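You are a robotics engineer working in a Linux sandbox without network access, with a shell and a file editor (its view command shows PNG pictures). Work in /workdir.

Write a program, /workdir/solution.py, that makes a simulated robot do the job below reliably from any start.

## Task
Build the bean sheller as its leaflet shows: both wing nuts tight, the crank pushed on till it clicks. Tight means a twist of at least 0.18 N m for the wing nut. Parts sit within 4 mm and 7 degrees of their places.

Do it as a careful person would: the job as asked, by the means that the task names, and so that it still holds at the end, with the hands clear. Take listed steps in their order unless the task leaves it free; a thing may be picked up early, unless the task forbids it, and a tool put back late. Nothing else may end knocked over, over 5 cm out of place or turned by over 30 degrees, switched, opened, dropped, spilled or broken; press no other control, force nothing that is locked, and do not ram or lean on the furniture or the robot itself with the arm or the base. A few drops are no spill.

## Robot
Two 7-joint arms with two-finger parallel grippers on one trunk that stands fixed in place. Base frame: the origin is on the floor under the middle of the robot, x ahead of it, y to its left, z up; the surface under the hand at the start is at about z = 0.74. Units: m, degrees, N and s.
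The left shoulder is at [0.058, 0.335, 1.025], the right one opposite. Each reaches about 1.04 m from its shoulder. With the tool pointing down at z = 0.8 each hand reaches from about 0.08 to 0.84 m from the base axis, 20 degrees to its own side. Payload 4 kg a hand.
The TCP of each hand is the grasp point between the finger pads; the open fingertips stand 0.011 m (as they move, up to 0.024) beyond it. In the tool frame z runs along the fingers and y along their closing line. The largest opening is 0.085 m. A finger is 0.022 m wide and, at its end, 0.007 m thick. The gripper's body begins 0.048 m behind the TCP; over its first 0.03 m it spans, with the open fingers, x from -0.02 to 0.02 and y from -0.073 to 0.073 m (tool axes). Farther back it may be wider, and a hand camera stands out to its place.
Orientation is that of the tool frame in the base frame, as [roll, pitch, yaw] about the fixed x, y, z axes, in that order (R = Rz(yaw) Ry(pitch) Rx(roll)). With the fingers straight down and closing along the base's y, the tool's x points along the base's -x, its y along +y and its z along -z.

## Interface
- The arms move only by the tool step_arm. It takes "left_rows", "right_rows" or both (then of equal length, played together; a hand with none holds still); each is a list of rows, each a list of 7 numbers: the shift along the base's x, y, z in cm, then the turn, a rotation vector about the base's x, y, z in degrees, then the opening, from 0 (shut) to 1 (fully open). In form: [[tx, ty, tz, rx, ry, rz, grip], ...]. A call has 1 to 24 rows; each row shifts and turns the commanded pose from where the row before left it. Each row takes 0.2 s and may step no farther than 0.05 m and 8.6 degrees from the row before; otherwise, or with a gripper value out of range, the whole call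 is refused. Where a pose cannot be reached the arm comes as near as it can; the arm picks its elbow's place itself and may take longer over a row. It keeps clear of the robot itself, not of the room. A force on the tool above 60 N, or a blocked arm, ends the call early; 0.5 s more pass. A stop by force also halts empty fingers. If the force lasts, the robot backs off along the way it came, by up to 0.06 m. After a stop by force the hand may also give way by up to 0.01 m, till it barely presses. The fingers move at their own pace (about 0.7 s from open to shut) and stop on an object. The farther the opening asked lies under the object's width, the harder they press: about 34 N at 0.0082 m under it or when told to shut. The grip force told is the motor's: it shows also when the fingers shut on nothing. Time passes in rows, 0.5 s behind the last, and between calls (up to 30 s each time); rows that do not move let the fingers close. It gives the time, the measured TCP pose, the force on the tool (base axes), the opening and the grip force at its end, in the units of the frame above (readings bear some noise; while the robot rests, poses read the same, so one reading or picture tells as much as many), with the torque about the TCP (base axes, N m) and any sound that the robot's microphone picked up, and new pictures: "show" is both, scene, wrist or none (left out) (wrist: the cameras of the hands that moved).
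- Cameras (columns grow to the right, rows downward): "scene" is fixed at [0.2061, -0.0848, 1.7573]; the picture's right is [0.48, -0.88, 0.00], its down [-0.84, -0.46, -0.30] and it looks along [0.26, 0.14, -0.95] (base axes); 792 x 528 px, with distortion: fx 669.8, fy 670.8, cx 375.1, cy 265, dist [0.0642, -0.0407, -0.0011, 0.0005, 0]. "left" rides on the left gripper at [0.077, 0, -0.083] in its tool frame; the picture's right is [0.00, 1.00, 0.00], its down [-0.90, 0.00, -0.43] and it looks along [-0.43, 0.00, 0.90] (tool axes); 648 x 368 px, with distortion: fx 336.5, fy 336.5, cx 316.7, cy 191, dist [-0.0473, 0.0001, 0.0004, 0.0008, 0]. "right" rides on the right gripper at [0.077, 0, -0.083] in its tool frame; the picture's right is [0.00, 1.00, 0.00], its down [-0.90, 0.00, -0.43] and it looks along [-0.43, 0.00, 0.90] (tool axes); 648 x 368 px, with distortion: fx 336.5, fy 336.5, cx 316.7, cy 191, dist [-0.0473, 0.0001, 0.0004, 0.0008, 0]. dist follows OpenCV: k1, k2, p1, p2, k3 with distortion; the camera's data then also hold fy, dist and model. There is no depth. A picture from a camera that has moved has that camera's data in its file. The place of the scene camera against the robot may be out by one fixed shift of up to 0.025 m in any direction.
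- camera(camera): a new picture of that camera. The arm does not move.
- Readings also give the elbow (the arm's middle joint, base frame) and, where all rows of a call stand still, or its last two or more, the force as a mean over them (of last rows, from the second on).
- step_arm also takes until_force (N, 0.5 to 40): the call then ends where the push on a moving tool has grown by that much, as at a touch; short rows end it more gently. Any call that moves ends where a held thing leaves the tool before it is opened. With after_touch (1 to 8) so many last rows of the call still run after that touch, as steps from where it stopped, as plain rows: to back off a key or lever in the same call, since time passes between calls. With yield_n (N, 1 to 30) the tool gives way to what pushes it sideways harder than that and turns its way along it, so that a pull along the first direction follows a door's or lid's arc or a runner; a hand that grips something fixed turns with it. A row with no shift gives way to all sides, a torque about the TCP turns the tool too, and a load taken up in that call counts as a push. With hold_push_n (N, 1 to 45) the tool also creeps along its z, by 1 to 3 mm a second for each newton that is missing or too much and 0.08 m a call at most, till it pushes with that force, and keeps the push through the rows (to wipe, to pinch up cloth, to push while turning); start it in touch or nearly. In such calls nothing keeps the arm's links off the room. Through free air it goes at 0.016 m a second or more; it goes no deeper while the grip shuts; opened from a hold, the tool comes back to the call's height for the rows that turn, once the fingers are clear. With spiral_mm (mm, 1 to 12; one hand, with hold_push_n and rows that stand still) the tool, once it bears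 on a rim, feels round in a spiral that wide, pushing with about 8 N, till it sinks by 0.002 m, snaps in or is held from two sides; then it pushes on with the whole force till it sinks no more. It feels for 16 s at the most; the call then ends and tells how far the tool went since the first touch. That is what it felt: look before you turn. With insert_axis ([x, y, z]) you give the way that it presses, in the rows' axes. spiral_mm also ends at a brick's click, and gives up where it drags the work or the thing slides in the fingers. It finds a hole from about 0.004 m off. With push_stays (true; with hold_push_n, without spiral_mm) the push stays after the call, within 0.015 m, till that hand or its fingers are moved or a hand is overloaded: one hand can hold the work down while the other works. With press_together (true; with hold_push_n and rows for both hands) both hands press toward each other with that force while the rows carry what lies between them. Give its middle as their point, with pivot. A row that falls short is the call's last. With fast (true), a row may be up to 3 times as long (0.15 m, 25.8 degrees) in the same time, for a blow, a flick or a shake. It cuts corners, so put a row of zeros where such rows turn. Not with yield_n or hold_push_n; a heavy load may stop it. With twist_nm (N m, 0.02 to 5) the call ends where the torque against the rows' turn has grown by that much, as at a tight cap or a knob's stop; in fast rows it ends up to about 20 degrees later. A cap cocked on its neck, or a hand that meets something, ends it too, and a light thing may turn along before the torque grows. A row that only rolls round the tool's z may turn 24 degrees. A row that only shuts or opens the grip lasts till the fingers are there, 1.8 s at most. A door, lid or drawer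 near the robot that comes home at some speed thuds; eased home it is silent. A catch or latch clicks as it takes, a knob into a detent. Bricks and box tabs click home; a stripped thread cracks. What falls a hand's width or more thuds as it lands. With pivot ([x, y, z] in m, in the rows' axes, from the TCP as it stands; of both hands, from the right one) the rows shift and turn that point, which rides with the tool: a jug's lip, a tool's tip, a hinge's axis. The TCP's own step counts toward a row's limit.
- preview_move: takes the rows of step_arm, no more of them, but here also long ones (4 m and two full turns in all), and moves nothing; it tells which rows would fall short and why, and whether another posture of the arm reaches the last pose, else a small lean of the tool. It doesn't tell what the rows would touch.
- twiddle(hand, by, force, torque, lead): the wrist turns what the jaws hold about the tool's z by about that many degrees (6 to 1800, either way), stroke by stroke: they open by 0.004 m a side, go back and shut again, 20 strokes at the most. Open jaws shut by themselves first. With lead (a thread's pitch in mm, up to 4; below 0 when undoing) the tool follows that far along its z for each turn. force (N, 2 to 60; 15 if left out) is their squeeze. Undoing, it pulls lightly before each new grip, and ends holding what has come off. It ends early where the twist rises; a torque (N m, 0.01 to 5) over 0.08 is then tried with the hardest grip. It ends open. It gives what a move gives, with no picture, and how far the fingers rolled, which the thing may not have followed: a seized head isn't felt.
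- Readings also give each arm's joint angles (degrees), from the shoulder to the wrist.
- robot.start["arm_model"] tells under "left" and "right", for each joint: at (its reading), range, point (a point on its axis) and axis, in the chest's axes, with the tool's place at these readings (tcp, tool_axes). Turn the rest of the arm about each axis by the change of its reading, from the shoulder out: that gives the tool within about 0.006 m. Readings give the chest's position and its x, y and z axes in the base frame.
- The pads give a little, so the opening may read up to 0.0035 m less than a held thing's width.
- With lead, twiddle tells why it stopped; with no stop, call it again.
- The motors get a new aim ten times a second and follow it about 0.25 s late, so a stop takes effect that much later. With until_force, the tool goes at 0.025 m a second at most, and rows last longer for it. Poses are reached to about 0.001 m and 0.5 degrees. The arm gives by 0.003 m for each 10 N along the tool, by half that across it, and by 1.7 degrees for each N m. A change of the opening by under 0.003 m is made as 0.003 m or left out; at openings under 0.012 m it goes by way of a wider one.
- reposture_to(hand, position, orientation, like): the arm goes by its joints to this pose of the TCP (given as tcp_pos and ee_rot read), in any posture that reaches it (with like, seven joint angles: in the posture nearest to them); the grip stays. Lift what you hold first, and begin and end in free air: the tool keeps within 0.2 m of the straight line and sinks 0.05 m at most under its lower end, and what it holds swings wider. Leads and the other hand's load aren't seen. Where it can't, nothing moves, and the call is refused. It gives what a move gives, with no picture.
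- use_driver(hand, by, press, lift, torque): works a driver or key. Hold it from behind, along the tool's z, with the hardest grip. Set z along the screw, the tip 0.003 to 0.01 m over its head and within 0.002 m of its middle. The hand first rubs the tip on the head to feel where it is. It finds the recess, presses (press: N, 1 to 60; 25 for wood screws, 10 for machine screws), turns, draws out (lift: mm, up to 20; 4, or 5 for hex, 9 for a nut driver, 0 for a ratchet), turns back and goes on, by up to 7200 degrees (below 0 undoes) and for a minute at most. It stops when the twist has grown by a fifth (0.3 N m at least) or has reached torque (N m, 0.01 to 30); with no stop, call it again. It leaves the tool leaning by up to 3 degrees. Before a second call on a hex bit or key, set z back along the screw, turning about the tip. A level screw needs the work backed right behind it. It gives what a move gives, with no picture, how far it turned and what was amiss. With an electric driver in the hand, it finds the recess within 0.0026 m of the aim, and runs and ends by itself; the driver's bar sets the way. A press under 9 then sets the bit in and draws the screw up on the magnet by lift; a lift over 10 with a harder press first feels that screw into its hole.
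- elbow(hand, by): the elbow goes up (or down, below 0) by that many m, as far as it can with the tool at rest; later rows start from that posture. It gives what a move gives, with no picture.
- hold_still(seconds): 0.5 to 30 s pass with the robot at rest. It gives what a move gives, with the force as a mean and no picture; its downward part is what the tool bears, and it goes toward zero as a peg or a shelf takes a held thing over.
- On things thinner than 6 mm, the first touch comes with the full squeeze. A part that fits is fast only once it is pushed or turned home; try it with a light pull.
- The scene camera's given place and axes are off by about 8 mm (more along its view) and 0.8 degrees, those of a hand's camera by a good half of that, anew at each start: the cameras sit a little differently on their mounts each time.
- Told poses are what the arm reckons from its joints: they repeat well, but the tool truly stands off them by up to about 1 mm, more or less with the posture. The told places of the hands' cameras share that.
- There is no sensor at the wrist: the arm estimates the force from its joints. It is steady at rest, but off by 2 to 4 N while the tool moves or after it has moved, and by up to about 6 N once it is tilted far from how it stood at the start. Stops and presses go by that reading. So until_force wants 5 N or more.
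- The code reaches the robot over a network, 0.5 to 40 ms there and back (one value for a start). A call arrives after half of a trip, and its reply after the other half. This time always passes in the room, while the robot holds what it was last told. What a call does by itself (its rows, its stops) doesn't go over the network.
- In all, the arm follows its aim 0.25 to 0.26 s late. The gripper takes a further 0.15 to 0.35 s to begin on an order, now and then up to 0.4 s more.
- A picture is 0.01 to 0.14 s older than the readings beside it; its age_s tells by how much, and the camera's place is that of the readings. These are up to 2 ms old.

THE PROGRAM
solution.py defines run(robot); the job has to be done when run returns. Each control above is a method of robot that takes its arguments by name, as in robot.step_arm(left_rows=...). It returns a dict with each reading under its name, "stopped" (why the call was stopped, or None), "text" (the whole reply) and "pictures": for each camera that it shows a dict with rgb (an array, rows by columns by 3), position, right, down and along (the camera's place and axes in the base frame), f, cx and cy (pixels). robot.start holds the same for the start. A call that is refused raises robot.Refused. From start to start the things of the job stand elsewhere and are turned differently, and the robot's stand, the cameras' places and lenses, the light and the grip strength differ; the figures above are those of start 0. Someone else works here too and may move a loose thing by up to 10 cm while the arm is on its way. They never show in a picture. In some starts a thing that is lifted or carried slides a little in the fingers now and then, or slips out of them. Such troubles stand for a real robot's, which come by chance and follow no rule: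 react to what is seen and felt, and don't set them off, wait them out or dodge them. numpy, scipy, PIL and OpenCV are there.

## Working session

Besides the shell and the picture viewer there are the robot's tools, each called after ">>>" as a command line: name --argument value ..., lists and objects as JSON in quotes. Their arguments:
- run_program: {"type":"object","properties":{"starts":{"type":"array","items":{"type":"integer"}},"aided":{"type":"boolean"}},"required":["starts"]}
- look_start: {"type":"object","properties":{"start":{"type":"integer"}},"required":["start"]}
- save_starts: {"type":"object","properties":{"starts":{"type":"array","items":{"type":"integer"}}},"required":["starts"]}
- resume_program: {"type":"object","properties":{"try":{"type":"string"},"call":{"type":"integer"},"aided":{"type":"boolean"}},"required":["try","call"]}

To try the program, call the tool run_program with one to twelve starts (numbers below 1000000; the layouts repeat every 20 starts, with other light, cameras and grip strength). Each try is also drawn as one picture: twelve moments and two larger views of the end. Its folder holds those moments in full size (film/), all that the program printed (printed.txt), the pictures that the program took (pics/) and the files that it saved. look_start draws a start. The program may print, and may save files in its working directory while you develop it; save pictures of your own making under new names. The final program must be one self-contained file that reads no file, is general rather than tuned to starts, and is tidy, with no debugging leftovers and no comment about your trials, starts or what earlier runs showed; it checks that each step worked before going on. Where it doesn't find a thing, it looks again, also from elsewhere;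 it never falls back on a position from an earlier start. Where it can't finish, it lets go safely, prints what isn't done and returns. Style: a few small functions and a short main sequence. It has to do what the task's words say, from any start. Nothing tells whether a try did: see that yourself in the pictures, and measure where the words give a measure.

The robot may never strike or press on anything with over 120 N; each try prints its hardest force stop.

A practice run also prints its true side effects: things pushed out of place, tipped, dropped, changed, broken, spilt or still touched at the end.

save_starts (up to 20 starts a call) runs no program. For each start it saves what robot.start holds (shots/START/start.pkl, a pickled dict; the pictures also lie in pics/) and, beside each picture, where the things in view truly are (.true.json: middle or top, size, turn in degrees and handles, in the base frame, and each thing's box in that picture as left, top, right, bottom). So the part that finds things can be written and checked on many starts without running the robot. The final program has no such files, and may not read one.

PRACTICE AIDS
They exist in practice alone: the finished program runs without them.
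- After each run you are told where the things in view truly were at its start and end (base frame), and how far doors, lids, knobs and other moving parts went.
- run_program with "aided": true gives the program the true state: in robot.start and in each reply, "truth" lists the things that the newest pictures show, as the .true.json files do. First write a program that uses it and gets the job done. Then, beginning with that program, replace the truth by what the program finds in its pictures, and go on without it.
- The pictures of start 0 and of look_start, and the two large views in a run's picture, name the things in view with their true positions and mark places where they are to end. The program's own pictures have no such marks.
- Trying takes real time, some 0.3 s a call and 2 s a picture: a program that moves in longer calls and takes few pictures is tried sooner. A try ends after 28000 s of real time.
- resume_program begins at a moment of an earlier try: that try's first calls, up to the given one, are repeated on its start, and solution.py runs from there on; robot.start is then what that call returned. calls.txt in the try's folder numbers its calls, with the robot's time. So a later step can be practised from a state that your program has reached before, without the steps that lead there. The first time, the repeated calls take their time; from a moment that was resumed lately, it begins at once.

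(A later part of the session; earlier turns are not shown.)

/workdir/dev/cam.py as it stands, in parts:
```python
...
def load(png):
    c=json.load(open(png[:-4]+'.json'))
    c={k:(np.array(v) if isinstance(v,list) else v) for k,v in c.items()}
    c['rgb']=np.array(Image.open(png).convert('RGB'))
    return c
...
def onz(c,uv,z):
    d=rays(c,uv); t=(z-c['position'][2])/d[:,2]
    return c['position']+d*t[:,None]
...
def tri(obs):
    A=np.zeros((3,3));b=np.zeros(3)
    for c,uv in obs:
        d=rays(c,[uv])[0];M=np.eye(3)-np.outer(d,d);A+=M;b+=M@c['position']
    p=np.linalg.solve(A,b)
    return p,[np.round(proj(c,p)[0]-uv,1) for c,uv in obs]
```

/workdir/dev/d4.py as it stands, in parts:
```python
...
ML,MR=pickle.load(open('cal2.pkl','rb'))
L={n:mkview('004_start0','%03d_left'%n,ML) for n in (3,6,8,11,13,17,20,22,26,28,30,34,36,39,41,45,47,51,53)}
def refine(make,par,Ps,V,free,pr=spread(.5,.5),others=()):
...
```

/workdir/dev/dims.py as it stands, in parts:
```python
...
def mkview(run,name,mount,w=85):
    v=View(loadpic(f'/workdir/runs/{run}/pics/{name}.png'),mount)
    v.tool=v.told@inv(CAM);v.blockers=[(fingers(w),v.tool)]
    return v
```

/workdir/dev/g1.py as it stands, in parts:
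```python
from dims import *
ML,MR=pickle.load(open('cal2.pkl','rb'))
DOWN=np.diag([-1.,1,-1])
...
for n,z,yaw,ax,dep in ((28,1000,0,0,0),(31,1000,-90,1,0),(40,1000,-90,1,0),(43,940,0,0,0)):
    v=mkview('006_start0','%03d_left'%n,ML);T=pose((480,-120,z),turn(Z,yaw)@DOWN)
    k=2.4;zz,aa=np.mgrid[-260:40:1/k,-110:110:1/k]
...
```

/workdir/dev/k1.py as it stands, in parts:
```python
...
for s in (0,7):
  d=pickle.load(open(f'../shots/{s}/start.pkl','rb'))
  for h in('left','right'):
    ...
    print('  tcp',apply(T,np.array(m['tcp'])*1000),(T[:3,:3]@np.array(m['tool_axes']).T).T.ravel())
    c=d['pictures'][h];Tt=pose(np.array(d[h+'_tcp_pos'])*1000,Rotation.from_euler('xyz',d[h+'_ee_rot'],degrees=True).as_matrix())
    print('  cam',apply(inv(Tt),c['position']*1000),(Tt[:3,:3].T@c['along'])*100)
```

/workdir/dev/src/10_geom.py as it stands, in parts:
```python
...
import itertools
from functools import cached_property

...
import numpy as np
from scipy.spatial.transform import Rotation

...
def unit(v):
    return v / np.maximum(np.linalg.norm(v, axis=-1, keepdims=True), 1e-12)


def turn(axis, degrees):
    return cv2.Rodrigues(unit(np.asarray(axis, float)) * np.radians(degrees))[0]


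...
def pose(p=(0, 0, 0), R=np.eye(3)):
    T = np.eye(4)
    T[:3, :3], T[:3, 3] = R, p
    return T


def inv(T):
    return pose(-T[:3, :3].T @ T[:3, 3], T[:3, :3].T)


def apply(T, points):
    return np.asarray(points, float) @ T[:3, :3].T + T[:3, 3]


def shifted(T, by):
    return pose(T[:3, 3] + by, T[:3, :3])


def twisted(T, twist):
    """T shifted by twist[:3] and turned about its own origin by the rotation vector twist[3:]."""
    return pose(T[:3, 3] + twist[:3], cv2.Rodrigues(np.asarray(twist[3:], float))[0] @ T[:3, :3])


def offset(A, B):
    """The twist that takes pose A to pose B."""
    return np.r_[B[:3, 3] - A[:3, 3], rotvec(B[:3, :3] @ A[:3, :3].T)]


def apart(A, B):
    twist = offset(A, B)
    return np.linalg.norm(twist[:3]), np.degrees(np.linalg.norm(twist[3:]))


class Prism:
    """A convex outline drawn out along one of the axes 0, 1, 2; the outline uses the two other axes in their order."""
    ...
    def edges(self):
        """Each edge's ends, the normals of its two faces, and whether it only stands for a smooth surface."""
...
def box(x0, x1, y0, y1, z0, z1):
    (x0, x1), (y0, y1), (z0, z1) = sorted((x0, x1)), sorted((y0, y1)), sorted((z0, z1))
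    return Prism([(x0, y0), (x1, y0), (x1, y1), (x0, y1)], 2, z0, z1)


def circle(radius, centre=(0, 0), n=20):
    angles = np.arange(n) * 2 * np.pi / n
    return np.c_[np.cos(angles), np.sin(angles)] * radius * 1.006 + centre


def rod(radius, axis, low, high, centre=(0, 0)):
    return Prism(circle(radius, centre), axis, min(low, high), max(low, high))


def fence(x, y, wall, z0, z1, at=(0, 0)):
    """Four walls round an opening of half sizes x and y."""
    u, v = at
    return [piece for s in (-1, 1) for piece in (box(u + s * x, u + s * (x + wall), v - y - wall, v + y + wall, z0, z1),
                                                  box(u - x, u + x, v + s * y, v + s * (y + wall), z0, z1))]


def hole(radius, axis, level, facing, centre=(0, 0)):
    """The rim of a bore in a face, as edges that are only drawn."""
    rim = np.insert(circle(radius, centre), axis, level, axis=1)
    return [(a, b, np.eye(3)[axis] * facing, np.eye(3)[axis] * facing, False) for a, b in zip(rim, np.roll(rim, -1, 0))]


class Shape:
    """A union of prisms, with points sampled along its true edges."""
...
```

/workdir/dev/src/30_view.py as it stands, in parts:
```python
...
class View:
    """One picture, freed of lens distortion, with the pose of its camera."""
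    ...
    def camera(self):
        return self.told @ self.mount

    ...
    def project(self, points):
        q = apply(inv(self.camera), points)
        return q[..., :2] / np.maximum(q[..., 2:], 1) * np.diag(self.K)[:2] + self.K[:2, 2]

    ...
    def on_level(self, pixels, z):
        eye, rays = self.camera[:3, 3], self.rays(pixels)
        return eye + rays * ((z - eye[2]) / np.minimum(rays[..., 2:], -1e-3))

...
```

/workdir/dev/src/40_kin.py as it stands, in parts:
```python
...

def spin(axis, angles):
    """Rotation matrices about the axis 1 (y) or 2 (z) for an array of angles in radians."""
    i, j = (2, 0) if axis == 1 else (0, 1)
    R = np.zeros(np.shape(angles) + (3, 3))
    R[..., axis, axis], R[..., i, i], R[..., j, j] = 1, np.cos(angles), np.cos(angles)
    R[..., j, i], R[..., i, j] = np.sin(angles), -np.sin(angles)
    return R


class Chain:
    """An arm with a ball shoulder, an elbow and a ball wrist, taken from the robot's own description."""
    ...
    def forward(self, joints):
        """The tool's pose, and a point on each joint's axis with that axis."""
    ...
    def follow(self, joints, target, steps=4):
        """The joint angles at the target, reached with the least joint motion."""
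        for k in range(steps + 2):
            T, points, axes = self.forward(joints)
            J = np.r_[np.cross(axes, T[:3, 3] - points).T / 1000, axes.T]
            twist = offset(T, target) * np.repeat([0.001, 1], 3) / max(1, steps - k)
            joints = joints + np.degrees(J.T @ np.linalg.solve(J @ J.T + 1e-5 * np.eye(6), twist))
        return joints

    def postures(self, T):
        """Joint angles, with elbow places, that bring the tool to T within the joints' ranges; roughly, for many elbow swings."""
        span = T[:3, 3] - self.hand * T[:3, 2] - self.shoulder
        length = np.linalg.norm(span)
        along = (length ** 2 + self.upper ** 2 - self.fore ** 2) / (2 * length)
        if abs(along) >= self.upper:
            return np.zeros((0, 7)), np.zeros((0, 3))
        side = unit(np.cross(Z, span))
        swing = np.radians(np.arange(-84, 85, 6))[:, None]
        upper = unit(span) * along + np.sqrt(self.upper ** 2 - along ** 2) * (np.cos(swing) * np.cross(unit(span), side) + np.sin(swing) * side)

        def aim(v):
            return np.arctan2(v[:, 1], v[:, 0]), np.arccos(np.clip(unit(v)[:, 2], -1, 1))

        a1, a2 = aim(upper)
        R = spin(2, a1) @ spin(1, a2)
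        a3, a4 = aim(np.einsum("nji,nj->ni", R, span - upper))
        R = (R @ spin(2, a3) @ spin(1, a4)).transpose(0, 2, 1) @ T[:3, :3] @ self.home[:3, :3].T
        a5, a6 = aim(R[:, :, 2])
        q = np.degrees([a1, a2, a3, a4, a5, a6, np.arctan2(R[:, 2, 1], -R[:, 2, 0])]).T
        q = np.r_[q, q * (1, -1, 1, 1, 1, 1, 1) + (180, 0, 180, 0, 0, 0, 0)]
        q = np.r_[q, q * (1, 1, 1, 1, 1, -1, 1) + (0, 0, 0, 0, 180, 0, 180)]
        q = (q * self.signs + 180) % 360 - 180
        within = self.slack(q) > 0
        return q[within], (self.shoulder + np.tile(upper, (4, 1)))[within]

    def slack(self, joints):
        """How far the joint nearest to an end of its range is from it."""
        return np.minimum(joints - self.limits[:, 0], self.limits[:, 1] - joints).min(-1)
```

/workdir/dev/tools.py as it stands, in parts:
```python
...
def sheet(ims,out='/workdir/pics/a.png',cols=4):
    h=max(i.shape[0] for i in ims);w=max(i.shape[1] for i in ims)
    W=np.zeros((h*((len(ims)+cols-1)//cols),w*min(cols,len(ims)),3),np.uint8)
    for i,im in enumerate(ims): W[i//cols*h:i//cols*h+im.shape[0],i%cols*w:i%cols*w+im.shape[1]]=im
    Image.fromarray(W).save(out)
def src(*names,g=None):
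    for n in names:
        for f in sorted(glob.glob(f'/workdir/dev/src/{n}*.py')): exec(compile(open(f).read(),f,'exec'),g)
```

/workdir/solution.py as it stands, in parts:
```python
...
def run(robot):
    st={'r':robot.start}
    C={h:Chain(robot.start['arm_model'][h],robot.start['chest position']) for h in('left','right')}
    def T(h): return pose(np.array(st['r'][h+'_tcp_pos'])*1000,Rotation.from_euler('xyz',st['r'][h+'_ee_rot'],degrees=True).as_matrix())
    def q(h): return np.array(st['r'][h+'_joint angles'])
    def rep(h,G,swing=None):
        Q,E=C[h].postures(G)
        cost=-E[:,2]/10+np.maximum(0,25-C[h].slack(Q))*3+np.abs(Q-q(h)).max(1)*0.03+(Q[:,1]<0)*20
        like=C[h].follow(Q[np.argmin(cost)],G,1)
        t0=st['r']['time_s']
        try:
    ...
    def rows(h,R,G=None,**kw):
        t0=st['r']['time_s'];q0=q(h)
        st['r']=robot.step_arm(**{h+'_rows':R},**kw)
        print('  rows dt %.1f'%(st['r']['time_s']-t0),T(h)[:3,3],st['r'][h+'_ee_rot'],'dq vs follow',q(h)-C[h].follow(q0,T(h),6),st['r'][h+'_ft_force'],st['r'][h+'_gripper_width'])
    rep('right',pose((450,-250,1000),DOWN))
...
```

View /workdir/pics/a.png

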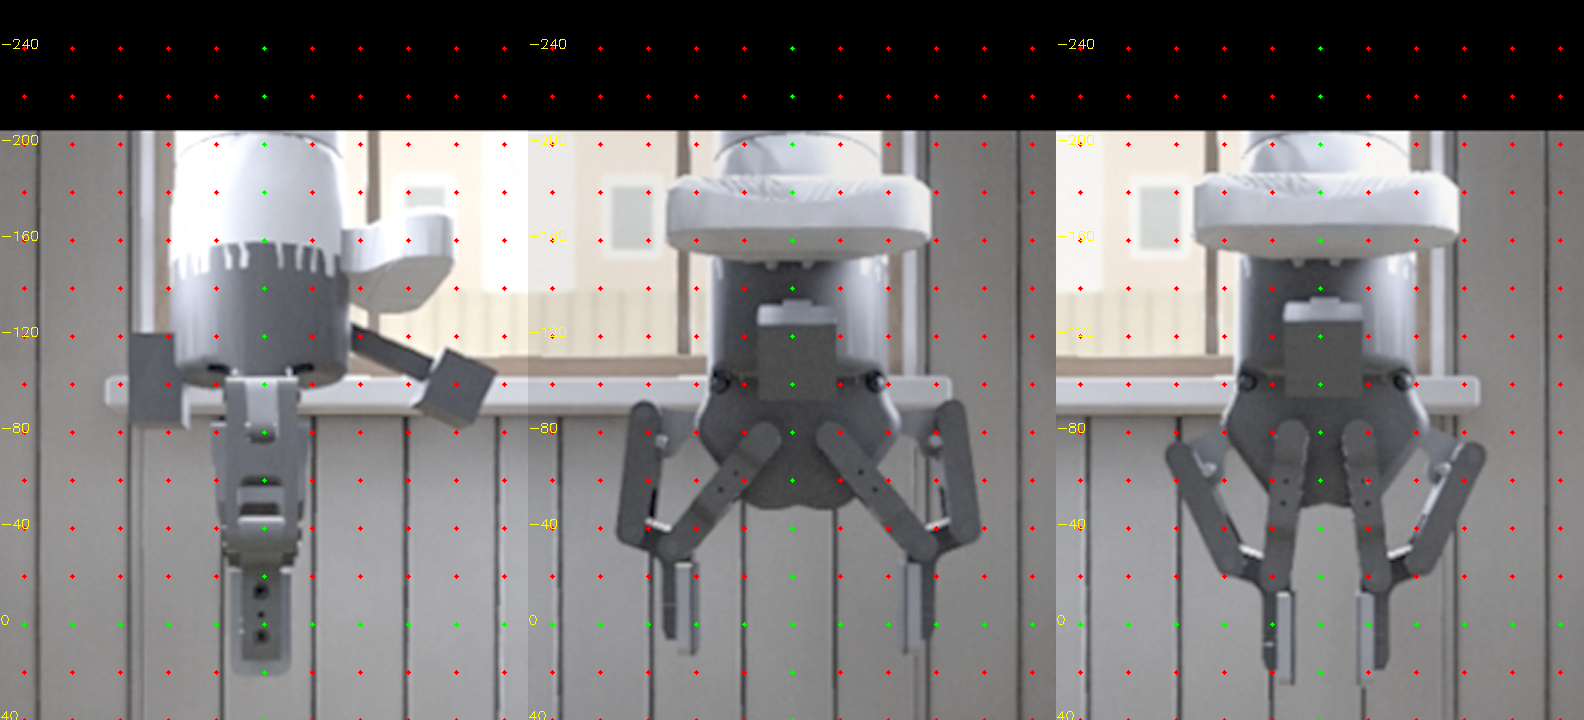

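View /workdir/pics/b.png

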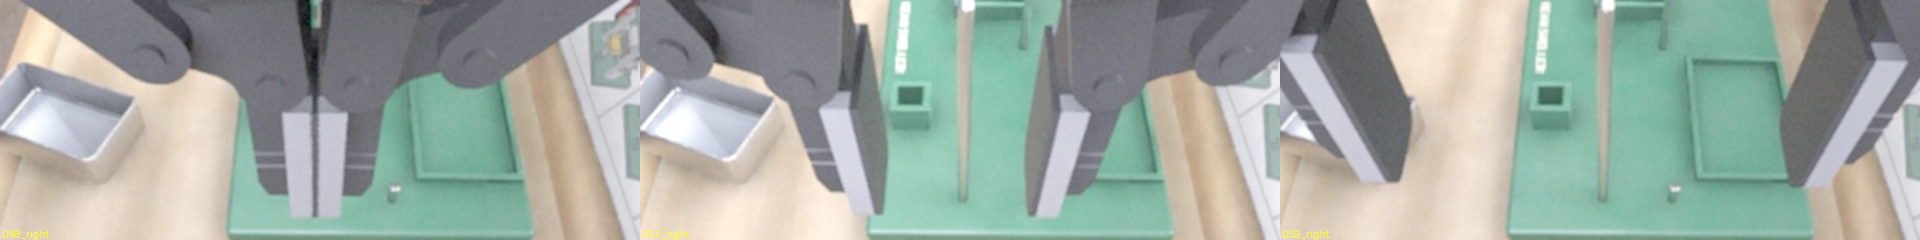

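```bash
cd /workdir/dev; cat > g2.py <<'EOF'
from dims import *
ML,MR=pickle.load(open('cal2.pkl','rb'))
L={n:mkview('004_start0','%03d_left'%n,ML) for n in (3,17,26,28,30,34,36,45)}
O=np.array([509,37,764])
def ortho(v,z,x0,x1,y0,y1,k=3,O=O,g=20):
    xx,yy=np.mgrid[x1:x0:-1/k,y1:y0:-1/k]
    uv=v.project(np.dstack([xx,yy,0*xx+z])+O).astype(np.float32)
    im=cv2.remap(v.rgb,uv,None,cv2.INTER_CUBIC)
    for a in range(x0,x1+1,g):
        cv2.putText(im,str(a),(0,int((x1-a)*k)),0,.4,(0,0,255))
        for b in range(y0,y1+1,g): cv2.circle(im,(int((y1-b)*k),int((x1-a)*k)),1,(255,0,0),-1)
    for b in range(y0,y1+1,2*g): cv2.putText(im,str(b),(int((y1-b)*k),12),0,.4,(0,0,255))
    return im
ims=[ortho(L[17],-4,-60,120,200,460,2.5),ortho(L[34],-4,-240,-60,200,460,2.5)]
for s,(bx,by) in ((3,(558,-62)),(12,(508,88)),(8,(508,-112)),(16,(558,88))):
    d=pickle.load(open(f'../shots/{s}/start.pkl','rb'))
    ims.append(ortho(View(d['pictures']['scene'],pose()),-24,-300,600,-900,800,0.38,np.array([bx,by,764]),100))
sheet(ims,cols=2)
from cam import load,onz,tri
F=lambda x,y:(647-x,367-y)
a=load('../runs/005_start0/pics/011_right.png');b=load('../runs/005_start0/pics/002_left.png');c=load('../runs/005_start0/pics/008_right.png')
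print(tri([(a,F(318,207)),(b,F(92,154))])[0]*1000-O,tri([(a,F(34,207)),(c,F(413,43))])[0]*1000-O)
print(L[26].on_level([F(1777-1296,931-736)],741)-O,onz(b,[F(208,294)],0.741)*1000-O,L[28].on_level([F(377,19),F(476,148)],741)-O)
EOF
python3 g2.py
```

```text
[ 303.53 -219.49  245.6 ] [305.31 211.41 239.05]
[[149.7  187.54 -23.  ]] [[ 171.88 -252.61  -23.  ]] [[337.46 197.83 -23.  ]
 [149.12 187.81 -23.  ]]
```

View /workdir/pics/a.png

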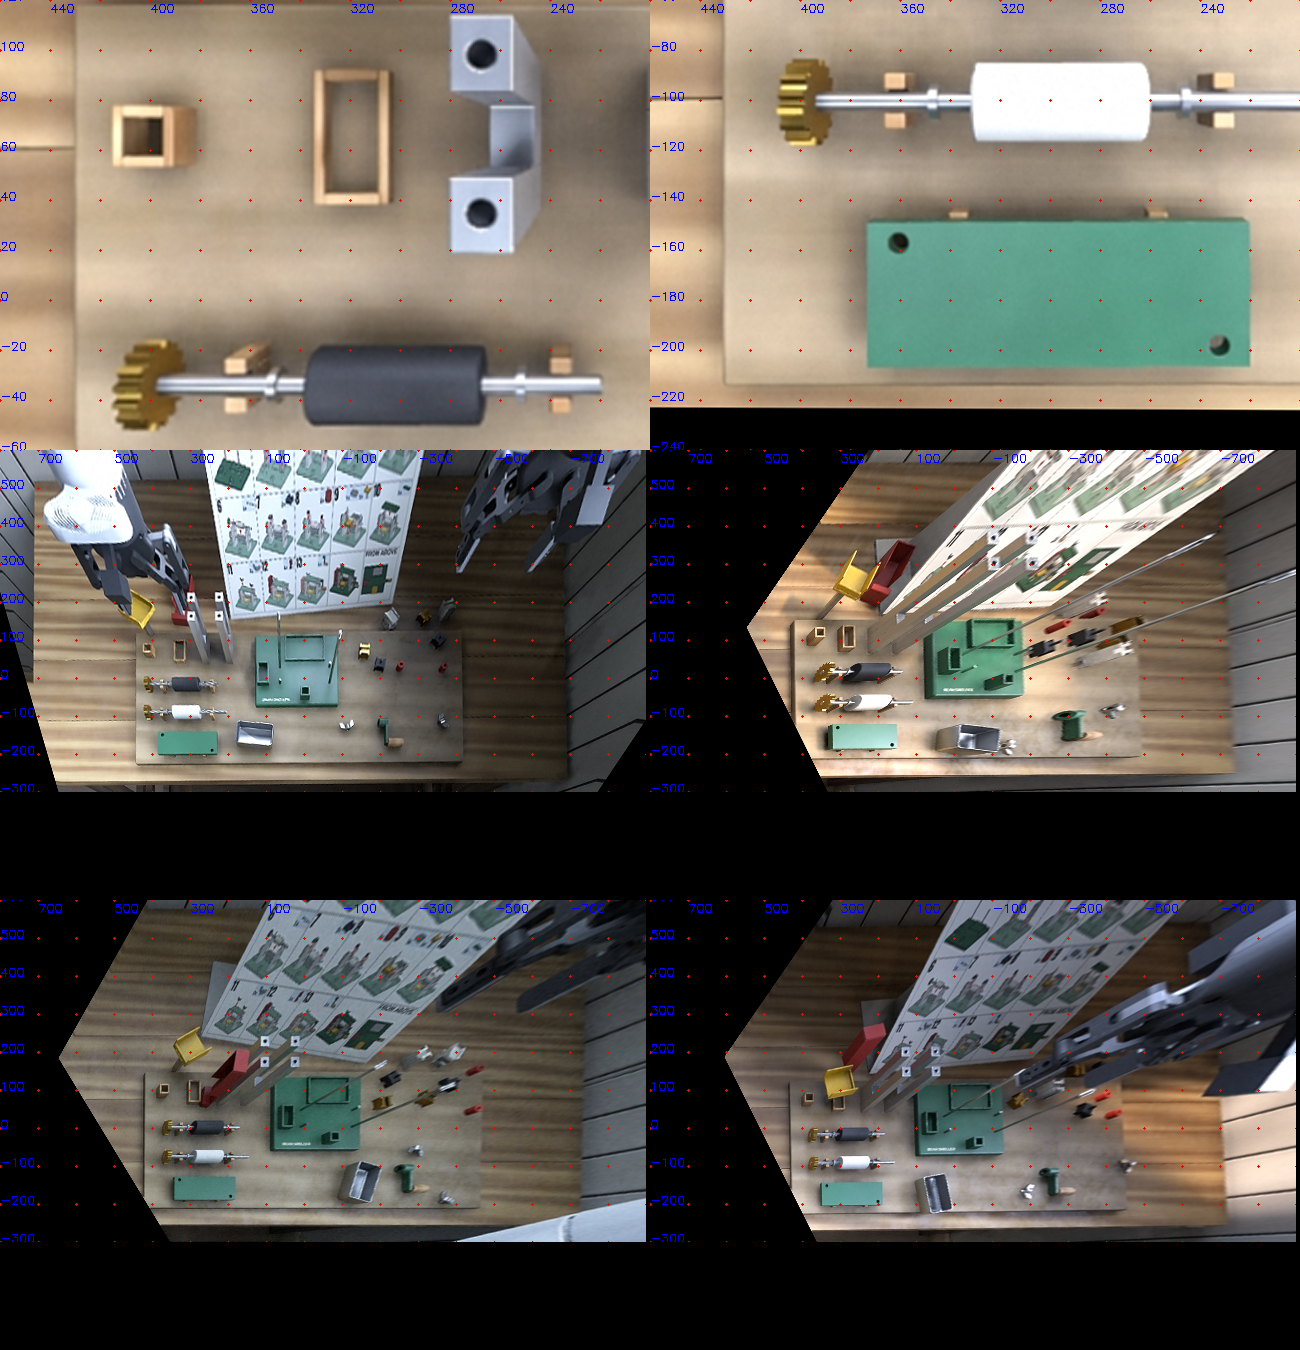

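```bash
cd /workdir/dev
cat >> src/10_geom.py <<'EOF'

    @cached_property
    def probes(self):
        """Points along all edges, close enough together to notice a collision."""
        ends = [(a, b) for piece in self.pieces for a, b, *_ in piece.edges()]
        return np.concatenate([np.linspace(a, b, 1 + int(np.linalg.norm(b - a) / (2.5 * self.spacing)), endpoint=False)
                               for a, b in ends] + [self.corners])

    def nearest(self, points, limit):
        """The least distance of the points from the shape, up to the limit."""
        points = points[np.all((points > self.low - limit) & (points < self.high + limit), axis=1)]
        return min(limit, self.distance(points).min()) if len(points) else limit


def clearance(movers, solids, limit):
    """The least gap between two lists of (shape, pose), up to the limit."""
    for (a, Ta), (b, Tb) in itertools.product(movers, solids):
        T = inv(Tb) @ Ta
        centre, extent = apply(T, a.centre), np.abs(T[:3, :3]) @ (a.high - a.centre) + limit
        if limit > 0 and np.all((centre + extent > b.low) & (centre - extent < b.high)):
            limit = a.nearest(apply(inv(T), b.probes), b.nearest(apply(T, a.probes), limit))
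    return limit
EOF
sed -i 's/^from functools import cached_property/from functools import cache, cached_property/; s/^from scipy.spatial.transform import Rotation/from scipy.spatial import ConvexHull\nfrom scipy.spatial.transform import Rotation/' src/10_geom.py
cat > src/20_models.py <<'EOF'


# ---------------------------------------------------------------- the bench, the hand and the parts
# The bench's frame has its origin on top of the sheller's base, midway between the side frames.

BOTH = (-1, 1)
TABLE_HEIGHT = 740
TABLE, MAT = -24, -12
MAT_X, MAT_Y = (-210, 112), (-420, 430)
STUDS = [(20, 62), (-20, -62)]
STUD_TOP = 142


def rounded(u0, u1, v0, v1, radius):
    corners = [(u1 - radius, v1 - radius), (u0 + radius, v1 - radius), (u0 + radius, v0 + radius), (u1 - radius, v0 + radius)]
    return [(u + radius * np.cos(a), v + radius * np.sin(a))
            for k, (u, v) in enumerate(corners) for a in np.radians(90 * k + np.arange(11.25, 90, 22.5))]


BASE = Shape([Prism(rounded(-75, 101, MAT, 0, 2.5), 1, -82.5, 122.5), Prism(rounded(-84.5, 124.5, MAT, 0, 2.5), 0, -73, 99),
              *(rod(3, 2, 0, STUD_TOP, at) for at in STUDS), *(rod(2.6, 2, 0, 15, (-x, y)) for x, y in STUDS),
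              *fence(22.8, 10.8, 3.8, 0, 13.5, (0, 103)), *fence(29, 47, 3, 0, 5, (65, 0)), *fence(7.7, 7.7, 3.8, 0, 20, (-51.5, 0))],
             spacing=2.5)
BOARD = Shape([box(-270, 530, -700, 700, TABLE - 40, TABLE), box(*MAT_X, *MAT_Y, TABLE, MAT)], spacing=4)
STANDS = Shape([*(box(x + s * 5, x + s * 12, y - 4, y + 4, MAT, 11) for x in (-30, -100) for y in (235, 359) for s in BOTH),
                *(box(-207, -143, y - 4, y + 4, MAT, -3.5) for y in (257, 337)),
                *fence(23, 11, 4, MAT, -4, (65, 318)), *fence(8, 8, 4, MAT, 8, (66, 397))])
ROOM = Shape([box(-900, 600, -900, -700, -700, 1200), box(-900, 130, -700, -630, 390, 430),
              box(530, 700, -900, 900, -700, 1200), box(460, 530, -500, 900, 390, 430)], spacing=40)
LEAFLET = Shape([Prism([(0, 0), (3, 0), (151.5, 257), (148.5, 257)], 1, -210, 210)], spacing=4)
EASEL = Shape([Prism([(0, 0), (185, 0), (185, 5), (150, 258)], 1, -210, 210)], spacing=4)

DOWN = np.diag([-1.0, 1, -1])
WIDEST = 85
HAND = Shape([Prism([(-25, -48), (25, -48), (43, -80), (43, -102), (-43, -102), (-43, -80)], 0, -20, 20), rod(39, 2, -215, -98),
              Prism([(87, -81), (98, -105), (75, -116), (63, -92)], 1, -13, 13), box(35, 70, -7, 7, -126, -102),
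              box(-56, -31, -17, 17, -121, -82), box(35, 79, -47, 47, -170, -134)], spacing=2.5)


def tip_reach(opening):
    """How far the fingertips stand beyond the TCP."""
    return np.sqrt(57.15 ** 2 - (37.6 - (WIDEST - opening) / 2) ** 2) - 32.3


@cache
def pads(opening):
    tip = tip_reach(opening)
    outline = [(-11, tip - 37.5), (11, tip - 37.5), (11, tip - 2), (9, tip), (-9, tip), (-11, tip - 2)]
    return Shape([Prism(outline, 1, *sorted((s * opening / 2, s * (opening / 2 + 7.5)))) for s in BOTH], spacing=1)


@cache
def fingers(opening):
    tip, y = tip_reach(opening), opening / 2
    links = [(y + 1, tip - 38), (y + 14, tip - 38), (y + 33, tip - 45), (63 + y / 4, -68), (63 + y / 4, -92), (7, -82)]
    return Shape([*pads(opening).pieces, *(box(-7.5, 7.5, s * (y + 7), s * (y + 13.5), tip - 40, tip - 6) for s in BOTH),
                  *(Prism([(s * u, v) for u, v in links], 0, -18, 18) for s in BOTH)], spacing=1.2)


def bearing(height, groove_below, groove_above, *more):
    return Shape([box(-4.5, 4.5, -12, 12, groove_below, height - groove_above), *more,
                  *(box(s * 4.5, s * 10.1, -12, 12, 0, height) for s in BOTH),
                  *(box(s * 10.1, s * 13.9, t * 8.8, t * 12, 0, height) for s in BOTH for t in BOTH)], spacing=1.2)


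def roller(shaft_end):
    return Shape([rod(15, 1, -32, 32), rod(4, 1, shaft_end, 102), rod(16.2, 1, 92, 100),
                  *(rod(6.8, 1, s * 45.5, s * 49) for s in BOTH)], spacing=2)


def bores(radius, height, centres):
    return [edge for at in centres for edge in hole(radius, 2, 0, -1, at) + hole(radius, 2, height, 1, at)]


def half_turns(*axes):
    turns = [pose()]
    for axis, centre in axes:
        turns += [pose(centre) @ pose(R=turn(axis, 180)) @ pose(-np.array(centre)) @ T for T in turns]
    return turns


class Kind:
    """A sort of part. Each grip is (point, closing axis, width, cost); the tint is the colour of the pieces listed in tinted."""

    def __init__(self, name, shape, tint, grips, alike=(pose(),), round_about=None, tinted=slice(None), fall=0):
        self.name, self.shape, self.tint, self.grips, self.fall = name, shape, tint, grips, fall
        self.round_about, self.flips, self.patch = round_about, alike, Shape(shape.pieces[tinted])
        rolls = [0] if round_about is None else range(0, 360, 30)
        self.alike = [T @ pose(R=turn(Z if round_about is None else round_about, a)) for T in alike for a in rolls]

    @cached_property
    def rests(self):
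        """Which way is up, in the part's own axes, in each way that it can lie."""
        hulls = [ConvexHull(piece.corners) for piece in self.shape.pieces]
        weight = np.average([h.points.mean(0) for h in hulls], axis=0, weights=[h.volume for h in hulls])
        planes, ups = ConvexHull(self.shape.corners).equations, []
        for plane in sorted(planes, key=lambda p: -(p[:3] @ weight + p[3])):
            foot = weight - plane[:3] * (plane[:3] @ weight + plane[3])
            known = any(-plane[:3] @ T[:3, :3] @ up > 0.96 for up in ups for T in self.alike)
            if (planes[:, :3] @ foot + planes[:, 3]).max() < 0.01 and not known:
                ups.append(-plane[:3])
        return ups


HALF_TURN = half_turns((Z, (0, 0, 0)))
FRAME = Kind("side frame",
             Shape([box(-11, 11, -8, 8, 0, 40), *(box(s * 11, s * 30, -8, 8, 0, 118) for s in BOTH)], bores(3.6, 118, [(-20, 0), (20, 0)]), 2),
             "steel", [((0, 0, 100), X, 60, 0), ((0, 0, 60), X, 60, 2), ((20, 0, 90), Y, 16, 6), ((15, 0, 25), Y, 16, 6)], HALF_TURN)
BRASS = Kind("brass bearing", bearing(16, 0, 4), "brass",
             [((0, 0, 10), Y, 24, 0), ((0, 0, 8), X, 28, 6), ((0, 0, 8), Z, 16, 6)], HALF_TURN, fall=36)
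WHITE = Kind("white bearing", bearing(31, 4, 4), "white",
             [((0, 0, 20), Y, 24, 0), ((0, 0, 15.5), X, 28, 6), ((0, 0, 15.5), Z, 31, 6)],
             half_turns((Z, (0, 0, 0)), (X, (0, 0, 15.5))), fall=24)
BLACK = Kind("black bearing", bearing(13, 4, 0, rod(2.7, 2, 13, 24)), "black",
             [((0, 0, 9), Y, 24, 0), ((0, 0, 7), X, 28, 6)], HALF_TURN, fall=16)
BUFFER = Kind("red buffer", Shape([rod(8.2, 2, 0, 16)], bores(3.5, 16, [(0, 0)]), 1.2), "red",
              [((0, 0, 13), X, 16, 0), ((0, 0, 8), X, 16, 1)], half_turns((X, (0, 0, 8))), Z, fall=12)
BLACK_ROLLER = Kind("black roller", roller(-78), "black", [((0, 6, 0), X, 30, 0)], round_about=Y, tinted=slice(1))
WHITE_ROLLER = Kind("white roller", roller(-100), "white", [((0, 6, 0), X, 30, 0)], round_about=Y, tinted=slice(1))
PAN = Kind("pod pan", Shape([Prism(rounded(-27, 27, -45, 45, 5), 2, 0, 1), *(box(s * 25.8, s * 27, -41, 41, 1, 26) for s in BOTH),
                             *(box(-23, 23, s * 43.8, s * 45, 1, 26) for s in BOTH)], spacing=2),
           "steel", [((0, 0, 14), X, 54, 0), ((26.4, 0, 14), X, 1, 1), ((0, 44.4, 14), Y, 1, 3)], HALF_TURN)
CHUTE = Kind("feed chute", Shape([box(-28, 30, -28, 28, 53, 55.5), box(-28, -25.5, -25.5, 25.5, 55.5, 62),
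                                  *(box(-28, 30, s * 25.5, s * 28, 55.5, 69) for s in BOTH), box(-7, 7, -7, 7, 0, 53)], spacing=2),
             "yellow", [((0, 0, 62), Y, 56, 0), ((-12, 0, 62), Y, 56, 1), ((0, 0, 28), X, 14, 6), ((0, 0, 28), Y, 14, 6)], tinted=slice(4))
PLATE = Kind("top plate", Shape([box(-28, 28, -74, 74, 0, 8)], bores(3.75, 8, STUDS), 2), "green", [((0, 0, 6), X, 56, 0)], HALF_TURN)
NUT = Kind("wing nut", Shape([rod(7.2, 2, 0, 10), *(Prism([(s * 6, 0.5), (s * 16.8, 7), (s * 18, 19.5), (s * 11, 19), (s * 6, 9.5)], 1, -1.4, 1.4)
                                                     for s in BOTH)], bores(2.9, 10, [(0, 0)]), 1),
           "steel", [((0, 0, 14), X, 35, 0)], HALF_TURN)
GUARD = Kind("gear guard", Shape([box(-22, 22, -9.5, 9.5, 0, 12), box(-22, 22, 7.5, 9.5, 12, 111), box(-22, 22, -16.5, 7.5, 109, 111),
                                  *(box(s * 20, s * 22, -16.5, 7.5, 41, 109) for s in BOTH)], spacing=2),
             "red", [((0, -2, 98), X, 44, 0), *(((s * 14, -3.5, 103), Y, 26, 6) for s in BOTH)])
CRANK = Kind("crank", Shape([rod(9.8, 1, -22, 0), box(-55, 0, -22, -16, -6.5, 6.5), rod(10, 1, -58, -22, (-50, 0))], hole(4.1, 1, 0, 1)),
             "green", [((0, -4, 0), X, 20, 0)], half_turns((X, (0, 0, 0)))[:1], tinted=slice(2))
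EOF
python3 - <<'EOF'
import re
s=open('/workdir/dev/src/40_kin.py').read()
s=s.replace('''"""Joint angles, with elbow places, that bring the tool to T within the joints' ranges; roughly, for many elbow swings."""''','''"""Rough joint angles and elbow places that bring the tool to T, for a fixed fan of elbow swings; None out of reach."""''')
s=s.replace("            return np.zeros((0, 7)), np.zeros((0, 3))\n","            return None\n")
s=s.replace("swing = np.radians(np.arange(-84, 85, 6))[:, None]","swing = np.radians(SWINGS)[:, None]")
s=s.replace('''        q = (q * self.signs + 180) % 360 - 180
        within = self.slack(q) > 0
        return q[within], (self.shoulder + np.tile(upper, (4, 1)))[within]
''','''        return (q * self.signs + 180) % 360 - 180, self.shoulder + np.tile(upper, (4, 1))
''')
s=s.replace("def spin(","SWINGS = np.arange(-84, 85, 6)\n\n\ndef spin(")
open('/workdir/dev/src/40_kin.py','w').write(s)
EOF
cat > src/50_arm.py <<'EOF'


# ---------------------------------------------------------------- moving an arm

class Snag(Exception):
    """A step did not work."""


def hand_at(T, opening):
    return [(fingers(round(opening)), T), (HAND, T)]


def between(A, B, mm=20):
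    """Poses along the straight way from A to B."""
    count = 1 + int(max(apart(A, B)[0] / mm, apart(A, B)[1] / 5))
    return [twisted(A, offset(A, B) * (k + 1) / count) for k in range(count)]


def links(shoulder, elbows, wrist, tool):
    """Points along the upper arm, the forearm and the wrist, for each elbow place."""
    t = np.linspace(0, 1, 6)[1:, None, None]
    return np.concatenate([shoulder + t * (elbows - shoulder), elbows + t * (wrist - elbows),
                           wrist + t[:2] * (tool - wrist) + 0 * elbows])


class Arm:
    def __init__(self, bench, name):
        self.bench, self.robot, self.name = bench, bench.robot, name
        self.side = 1 if name == "left" else -1
        self.chain = Chain(bench.robot.start["arm_model"][name], bench.robot.start["chest position"])
        self.mount, self.aim, self.opening = pose(), self.tool, WIDEST
        self.load, self.hold = None, None

    def read(self, what):
        return np.array(self.bench.reading[f"{self.name}_{what}"])

    @property
    def tool(self):
        return pose(self.read("tcp_pos") * 1000, Rotation.from_euler("xyz", self.read("ee_rot"), degrees=True).as_matrix())

    @property
    def joints(self):
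        return self.read("joint angles")

    @property
    def width(self):
        return float(self.read("gripper_width")) * 1000

    @property
    def other(self):
        return next(arm for arm in self.bench.arms if arm is not self)

    def body(self, T):
        """The hand, with what it holds, at the tool pose T."""
        return hand_at(T, self.width) + ([(self.load.kind.shape, T @ self.hold)] if self.load else [])

    def look(self):
        picture = self.robot.camera(camera=self.name)["pictures"][self.name]
        return View(picture, self.mount, self.tool, [(fingers(round(self.width)), self.tool), *hand_at(self.other.tool, self.other.width)])

    def play(self, rows, **options):
        reading = self.robot.step_arm(**{f"{self.name}_rows": [[float(v) for v in row] for row in rows]}, **options)
        self.bench.reading = reading
        return reading["stopped"]

    def step(self, target, mm=40, degrees=8, **options):
        """Goes straight to the target by at most so much a row; tells why it was stopped, if it was."""
        distance, angle = apart(self.aim, target)
        count = int(np.ceil(max(distance / mm, angle / degrees, 1)))
        twist, grip = offset(self.aim, target) / count, self.opening / WIDEST
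        rows = [[*twist[:3] / 10, *np.degrees(twist[3:]), grip]] * count + [[0] * 6 + [grip]]
        for first in range(0, len(rows), 24):
            if stopped := self.play(rows[first:first + 24], **options):
                self.aim = self.tool
                return stopped
        self.aim = target
        return None

    def move(self, target, mm=40):
        if stopped := self.step(target, mm):
            raise Snag(stopped)
        if apart(self.tool, target)[0] > 6:
            self.aim = self.tool
            raise Snag(f"the {self.name} hand fell short")

    def grip(self, opening):
        self.opening = float(np.clip(opening, 0, WIDEST))
        self.play([[0] * 6 + [self.opening / WIDEST]])

    def reposture(self, target, joints, splits=3):
        try:
            self.bench.reading = self.robot.reposture_to(
                hand=self.name, position=(target[:3, 3] / 1000).tolist(), like=joints.tolist(),
                orientation=Rotation.from_matrix(target[:3, :3]).as_euler("xyz", degrees=True).tolist())
        except self.robot.Refused as refusal:
            if not splits:
                raise Snag(str(refusal)) from None
            halfway = (self.joints + joints) / 2
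            self.reposture(self.chain.forward(halfway)[0], halfway, splits - 1)
            return self.reposture(target, joints, splits - 1)
        stopped = self.bench.reading["stopped"]
        self.aim = self.tool if stopped else target
        if stopped:
            raise Snag(stopped)

    def link_room(self, elbows, T):
        """The gap between the arm's links and the room or the other arm, for each elbow place."""
        wrist = T[:3, 3] - self.chain.hand * T[:3, 2]
        points = links(self.chain.shoulder, elbows, wrist, T[:3, 3])
        tool, joints, _ = self.other.chain.forward(self.other.joints)
        other = np.r_[links(joints[1], joints[3:4], joints[5], tool[:3, 3])[:, 0], np.linspace(joints[5], tool[:3, 3], 5)]
        gaps = [np.linalg.norm(points[:, :, None] - other, axis=3).min(2) - 70]
        gaps += [shape.distance(apply(inv(place), points.reshape(-1, 3))).reshape(points.shape[:2]) for shape, place in self.bench.large()]
        return np.min(gaps, axis=(0, 1)) - 65

    def reach(self, poses, start=None):
        """The cost of the best posture that serves for all these poses, and its joint angles at the first of them."""
        cost, first = np.tile((SWINGS / 50) ** 2, 4), None
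        for T in poses:
            if (fan := self.chain.postures(T)) is None:
                return np.inf, None
            q, elbows = fan
            first = q if first is None else first
            margins = np.c_[(self.chain.slack(q) - 5) / 20, (q[:, 3] - 16) / 25, (np.abs(q[:, 5]) - 8) / 20, self.link_room(elbows, T) / 40]
            cost = cost + (4 * np.maximum(0, 1 - margins) ** 2).sum(1) / len(poses)
            cost[(margins.min(1) < 0) | (np.abs(q - first).max(1) > 120)] = np.inf
        cost = cost + np.abs(first - (self.joints if start is None else start)) @ (1, 1, 1, 1, 2, 2, 0.5) / 200
        return cost.min(), first[np.argmin(cost)]

    def clear_swing(self, start, end, solids, gap):
        """Whether the hand and the links stay clear while the joints turn evenly from start to end."""
        for joints in np.linspace(start, end, 3 + int(np.abs(end - start).max() / 4))[1:-1]:
            T, points, _ = self.chain.forward(joints)
            if clearance(self.body(T), solids, gap) < gap or self.link_room(points[3:4], T)[0] < -10:
                return False
        return True

    def route(self, target, joints):
        """The lowest clear way to the target: straight up, across by the joints, straight down."""
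        solids = self.bench.solids()

        def raised(T, q):
            for height in (0, 30, 60, 100, 150, 210):
                up = shifted(T, Z * height)
                q = self.chain.follow(q, up)
                gap = clearance(self.body(up), solids, 14)
                if self.chain.slack(q) < 2 or apart(self.chain.forward(q)[0], up)[0] > 1 or (height and gap < 0.5):
                    return
                if gap >= 14:
                    yield height, up, q

        ways = itertools.product(raised(self.aim, self.joints), raised(target, joints))
        for (_, up, q0), (_, over, q1) in sorted(ways, key=lambda way: way[0][0] + way[1][0] + max(way[0][0], way[1][0])):
            if self.clear_swing(q0, q1, solids, 13):
                return up, over, q1
        return None

    def travel(self, target, joints=None):
        joints = self.reach([target])[1] if joints is None else joints
        if joints is None or not (way := self.route(target, joints)):
            raise Snag(f"no clear way for the {self.name} hand")
        up, over, joints = way
        if apart(self.aim, up)[0] > 1:
            self.move(up)
        self.reposture(over, joints)
        self.move(target)

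    def view_pose(self, point, distance, yaw, lean):
        """A tool pose from which the camera sees the point in the part of its picture that the fingers leave free."""
        R = turn(Z, yaw) @ turn(Y, lean) @ DOWN
        return pose(point - R @ ((77, 0, -83) + distance * unit(np.array([-0.33, 0, 0.94]))), R)

    def look_at(self, point, distance, yaw=0, lean=0):
        """A view of the point from about that distance and side, or as near to that as the arm can get."""
        changes = itertools.product((0, 40, -40, 90), (0, 20, -20, 45, -45), (0, -12, 12, -25))
        for further, swung, leant in sorted(changes, key=lambda c: abs(c[0]) / 2 + abs(c[1]) + 1.5 * abs(c[2])):
            T = self.view_pose(point, distance + further, yaw + swung, lean + leant)
            cost, joints = self.reach([T])
            if cost < 7 and clearance(self.body(T), self.bench.solids(), 15) >= 15 and self.route(T, joints):
                self.travel(T, joints)
                return self.look()
        raise Snag(f"the {self.name} hand cannot get a view")

    def park(self):
        home = pose((330, self.side * 370, 1080), turn(Z, -self.side * 20) @ DOWN)
        if apart(self.aim, home)[0] > 5:
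            self.travel(home)
EOF
cat > harness.py <<'EOF'


# ================= dev harness
import pickle, time, json, os, sys
np.set_printoptions(precision=2,suppress=True,linewidth=200)
class Spy:
    def __init__(s,robot,n0=0):
        s._r=robot;s.n=n0;s.start=robot.start;s.Refused=robot.Refused;s.truth={};s.pics=0
        s.note(robot.start)
    def note(s,r):
        t=r.get('truth')
        if t: s.lasttruth=t; s.truth[s.n]=t
    def __getattr__(s,k):
        f=getattr(s._r,k)
        def g(**kw):
            s.n+=1
            r=f(**kw);s.note(r);return r
        return g
EOF
cat > e5.py <<'EOF'
class Bench:
    def __init__(s,robot):
        s.robot=robot;s.reading=robot.start;s.origin=None
        s.arms=[Arm(s,'left'),Arm(s,'right')];s.extra=[]
    def large(s):
        return [] if s.origin is None else [(ROOM,s.origin),(BOARD,s.origin),(EASEL,s.origin@pose((130,-10,TABLE)))]
    def solids(s):
        return s.large()+([] if s.origin is None else [(Shape([box(-220,260,-450,450,0,142)],spacing=20),s.origin)] if not s.extra else s.extra)
def run(robot):
    robot=Spy(robot);b=Bench(robot);L,R=b.arms;t0=time.time()
    R.park()
    V={'left':[],'right':[]}
    v=L.look_at(np.array([530,0,764.]),400,0,10);V['left'].append(v)
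    r,g,bl=cv2.split(v.rgb.astype(int));m=((g>r*1.25)&(g>bl*1.0)).astype(np.uint8)
    n,lab,st,ce=cv2.connectedComponentsWithStats(cv2.morphologyEx(m,cv2.MORPH_OPEN,np.ones((3,3))))
    k=1+np.argmax(st[1:,4]);P=v.on_level(np.argwhere(lab==k)[:,::-1],764)
    c=(np.percentile(P,1,0)+np.percentile(P,99,0))/2-(13,20,0)
    b.origin=pose(c);b.extra=b.solids()[-1:];print('origin',c)
    for arm in (L,R):
        s=arm.side
        for pt,d,yaw,lean in (((10,10,40),290,-s*20,20),((10,10,40),290,-s*75,-12),((10,10,40),290,s*35,-12),
              ((-110,s*290,0),330,0,15),((110,s*300,0),330,0,5),((-150,s*60,0),330,-s*30,10),((0,s*300,0),330,s*50,-5),((110,s*280,0),300,-s*40,-5)):
            try: V[arm.name].append(arm.look_at(apply(b.origin,pt),d,yaw,lean))
            except Snag as e: print('snag',pt,e)
        arm.park()
    pickle.dump(({k:[(v.tool,v.told) for v in vs] for k,vs in V.items()},c,robot.truth),open('data.pkl','wb'))
    print('t',time.time()-t0,time.process_time(),os.path.exists('/workdir/dev/tools.py'))
EOF
cat src/{10,20,30,40,50}* harness.py e5.py > ../solution.py; python3 -c "
from tools import *
src('10','20',g=globals())
for k in [v for v in list(globals().values()) if isinstance(v,Kind)]: print(k.name,len(k.shape.lines),len(k.shape.probes),np.array(k.rests).round(2).tolist())
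print(len(BASE.lines),len(BASE.probes),len(HAND.probes),len(fingers(30).probes),len(BOARD.probes),len(ROOM.probes),[tip_reach(w) for w in (0,10,24,60,85)])"
```

```text
side frame 660 352 [[-0.0, 1.0, -0.0], [-1.0, 0.0, 0.0], [0.0, 0.0, 1.0], [0.0, 0.0, -1.0]]
brass bearing 448 424 [[0.0, 0.0, 1.0], [0.0, -0.0, -1.0], [0.0, -1.0, 0.0], [-1.0, 0.0, 0.0]]
white bearing 696 556 [[-0.0, 1.0, 0.0], [-1.0, 0.0, -0.0], [0.0, 0.0, -1.0]]
black bearing 644 556 [[0.0, 0.0, 1.0], [0.0, -1.0, 0.0], [0.0, -0.76, -0.64], [-0.7, 0.0, -0.71], [-1.0, 0.0, 0.0], [-0.0, -0.0, -1.0]]
red buffer 380 200 [[-0.0, -0.0, 1.0], [-0.45, 0.89, -0.0]]
black roller 2160 1520 [[-0.16, 0.01, -0.99], [-0.07, -0.99, 0.15], [-0.0, 1.0, -0.0]]
white roller 2380 1600 [[-0.16, 0.01, -0.99], [-0.16, -0.99, -0.03], [-0.0, 1.0, -0.0]]
pod pan 1016 540 [[0.0, 0.0, 1.0], [0.0, 0.0, -1.0], [-1.0, 0.0, 0.0], [0.0, 1.0, -0.0]]
feed chute 616 392 [[0.93, 0.0, 0.37], [0.0, 0.93, 0.37], [0.0, -0.93, 0.37], [-0.92, 0.0, 0.4], [-0.0, -0.0, -1.0], [0.0, 0.0, 1.0]]
top plate 504 184 [[0.0, 0.0, 1.0], [-0.0, -0.0, -1.0], [1.0, -0.0, -0.0], [-0.0, 1.0, -0.0]]
wing nut 488 316 [[0.0, 0.0, 1.0], [-0.16, 0.99, 0.0], [-0.16, -0.99, -0.0], [0.0, 0.85, -0.52], [-0.0, -0.0, -1.0]]
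gear guard 672 444 [[-0.0, -1.0, -0.0], [0.0, 1.0, -0.0], [1.0, -0.0, -0.0], [-1.0, -0.0, -0.0], [0.0, 0.0, 1.0], [0.0, 0.0, -1.0]]
crank 1082 572 [[-0.0, -0.0, 1.0], [-0.0, 0.0, -1.0], [0.33, -0.94, -0.0], [-0.56, 0.78, 0.29], [-0.56, 0.78, -0.29]]
6764 3356 976 916 1408 472 [np.float64(24.6395512802832), np.float64(24.849912510869167), np.float64(24.407252622570248), np.float64(19.043086194735118), np.float64(10.7390810775509)]
```

>>> run_program --starts '[6]' --aided true

```text
start 6: the program ran to its end; ended at 166 s after 57 calls; force stops 0; side effects: none; picture: runs/007_start6/film.png
truly, at the start (base frame, m): side frame middle [0.673, 0.23, 0.811], turned -90.0 degrees; brass bearing middle [0.656, -0.074, 0.76], turned 163.0 degrees; white bearing middle [0.677, -0.137, 0.767], turned 71.0 degrees; black bearing middle [0.769, -0.186, 0.752], turned 107.0 degrees; red buffer middle [0.638, -0.293, 0.76], turned -90.0 degrees; side frame middle [0.673, 0.29, 0.811], turned -90.0 degrees; brass bearing middle [0.69, -0.252, 0.76], turned -179.0 degrees; white bearing middle [0.767, -0.29, 0.755], turned 36.0 degrees; black bearing middle [0.748, -0.234, 0.752], turned -85.0 degrees; red buffer middle [0.625, -0.13, 0.76], turned -8.0 degrees; black roller middle [0.577, 0.347, 0.772], turned 0.0 degrees; white roller middle [0.507, 0.336, 0.772], turned 0.0 degrees; gear guard middle [0.764, 0.318, 0.795], turned -110.0 degrees; top plate middle [0.433, 0.335, 0.765], turned -90.0 degrees; pod pan middle [0.403, 0.135, 0.765], turned -1.0 degrees; wing nut middle [0.466, -0.286, 0.759], turned -5.0 degrees
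truly, at the end (base frame, m): side frame middle [0.673, 0.23, 0.811], turned -90.0 degrees; brass bearing middle [0.656, -0.074, 0.76], turned 163.0 degrees; white bearing middle [0.677, -0.137, 0.767], turned 71.0 degrees; black bearing middle [0.769, -0.186, 0.752], turned 107.0 degrees; red buffer middle [0.638, -0.293, 0.76], turned -90.0 degrees; side frame middle [0.673, 0.29, 0.811], turned -90.0 degrees; brass bearing middle [0.69, -0.252, 0.76], turned -179.0 degrees; white bearing middle [0.767, -0.29, 0.755], turned 36.0 degrees; black bearing middle [0.748, -0.234, 0.752], turned -85.0 degrees; red buffer middle [0.625, -0.13, 0.76], turned -8.0 degrees; black roller middle [0.577, 0.347, 0.772], turned 0.0 degrees; white roller middle [0.507, 0.336, 0.772], turned 0.0 degrees; feed chute middle [0.77, 0.419, 0.774], turned -145.0 degrees; gear guard middle [0.764, 0.318, 0.795], turned -110.0 degrees; top plate middle [0.433, 0.335, 0.765], turned -90.0 degrees; pod pan middle [0.403, 0.135, 0.765], turned -1.0 degrees
origin [603.08  47.89 764.  ]
t 92.3805902004242 3.53945959 True
```

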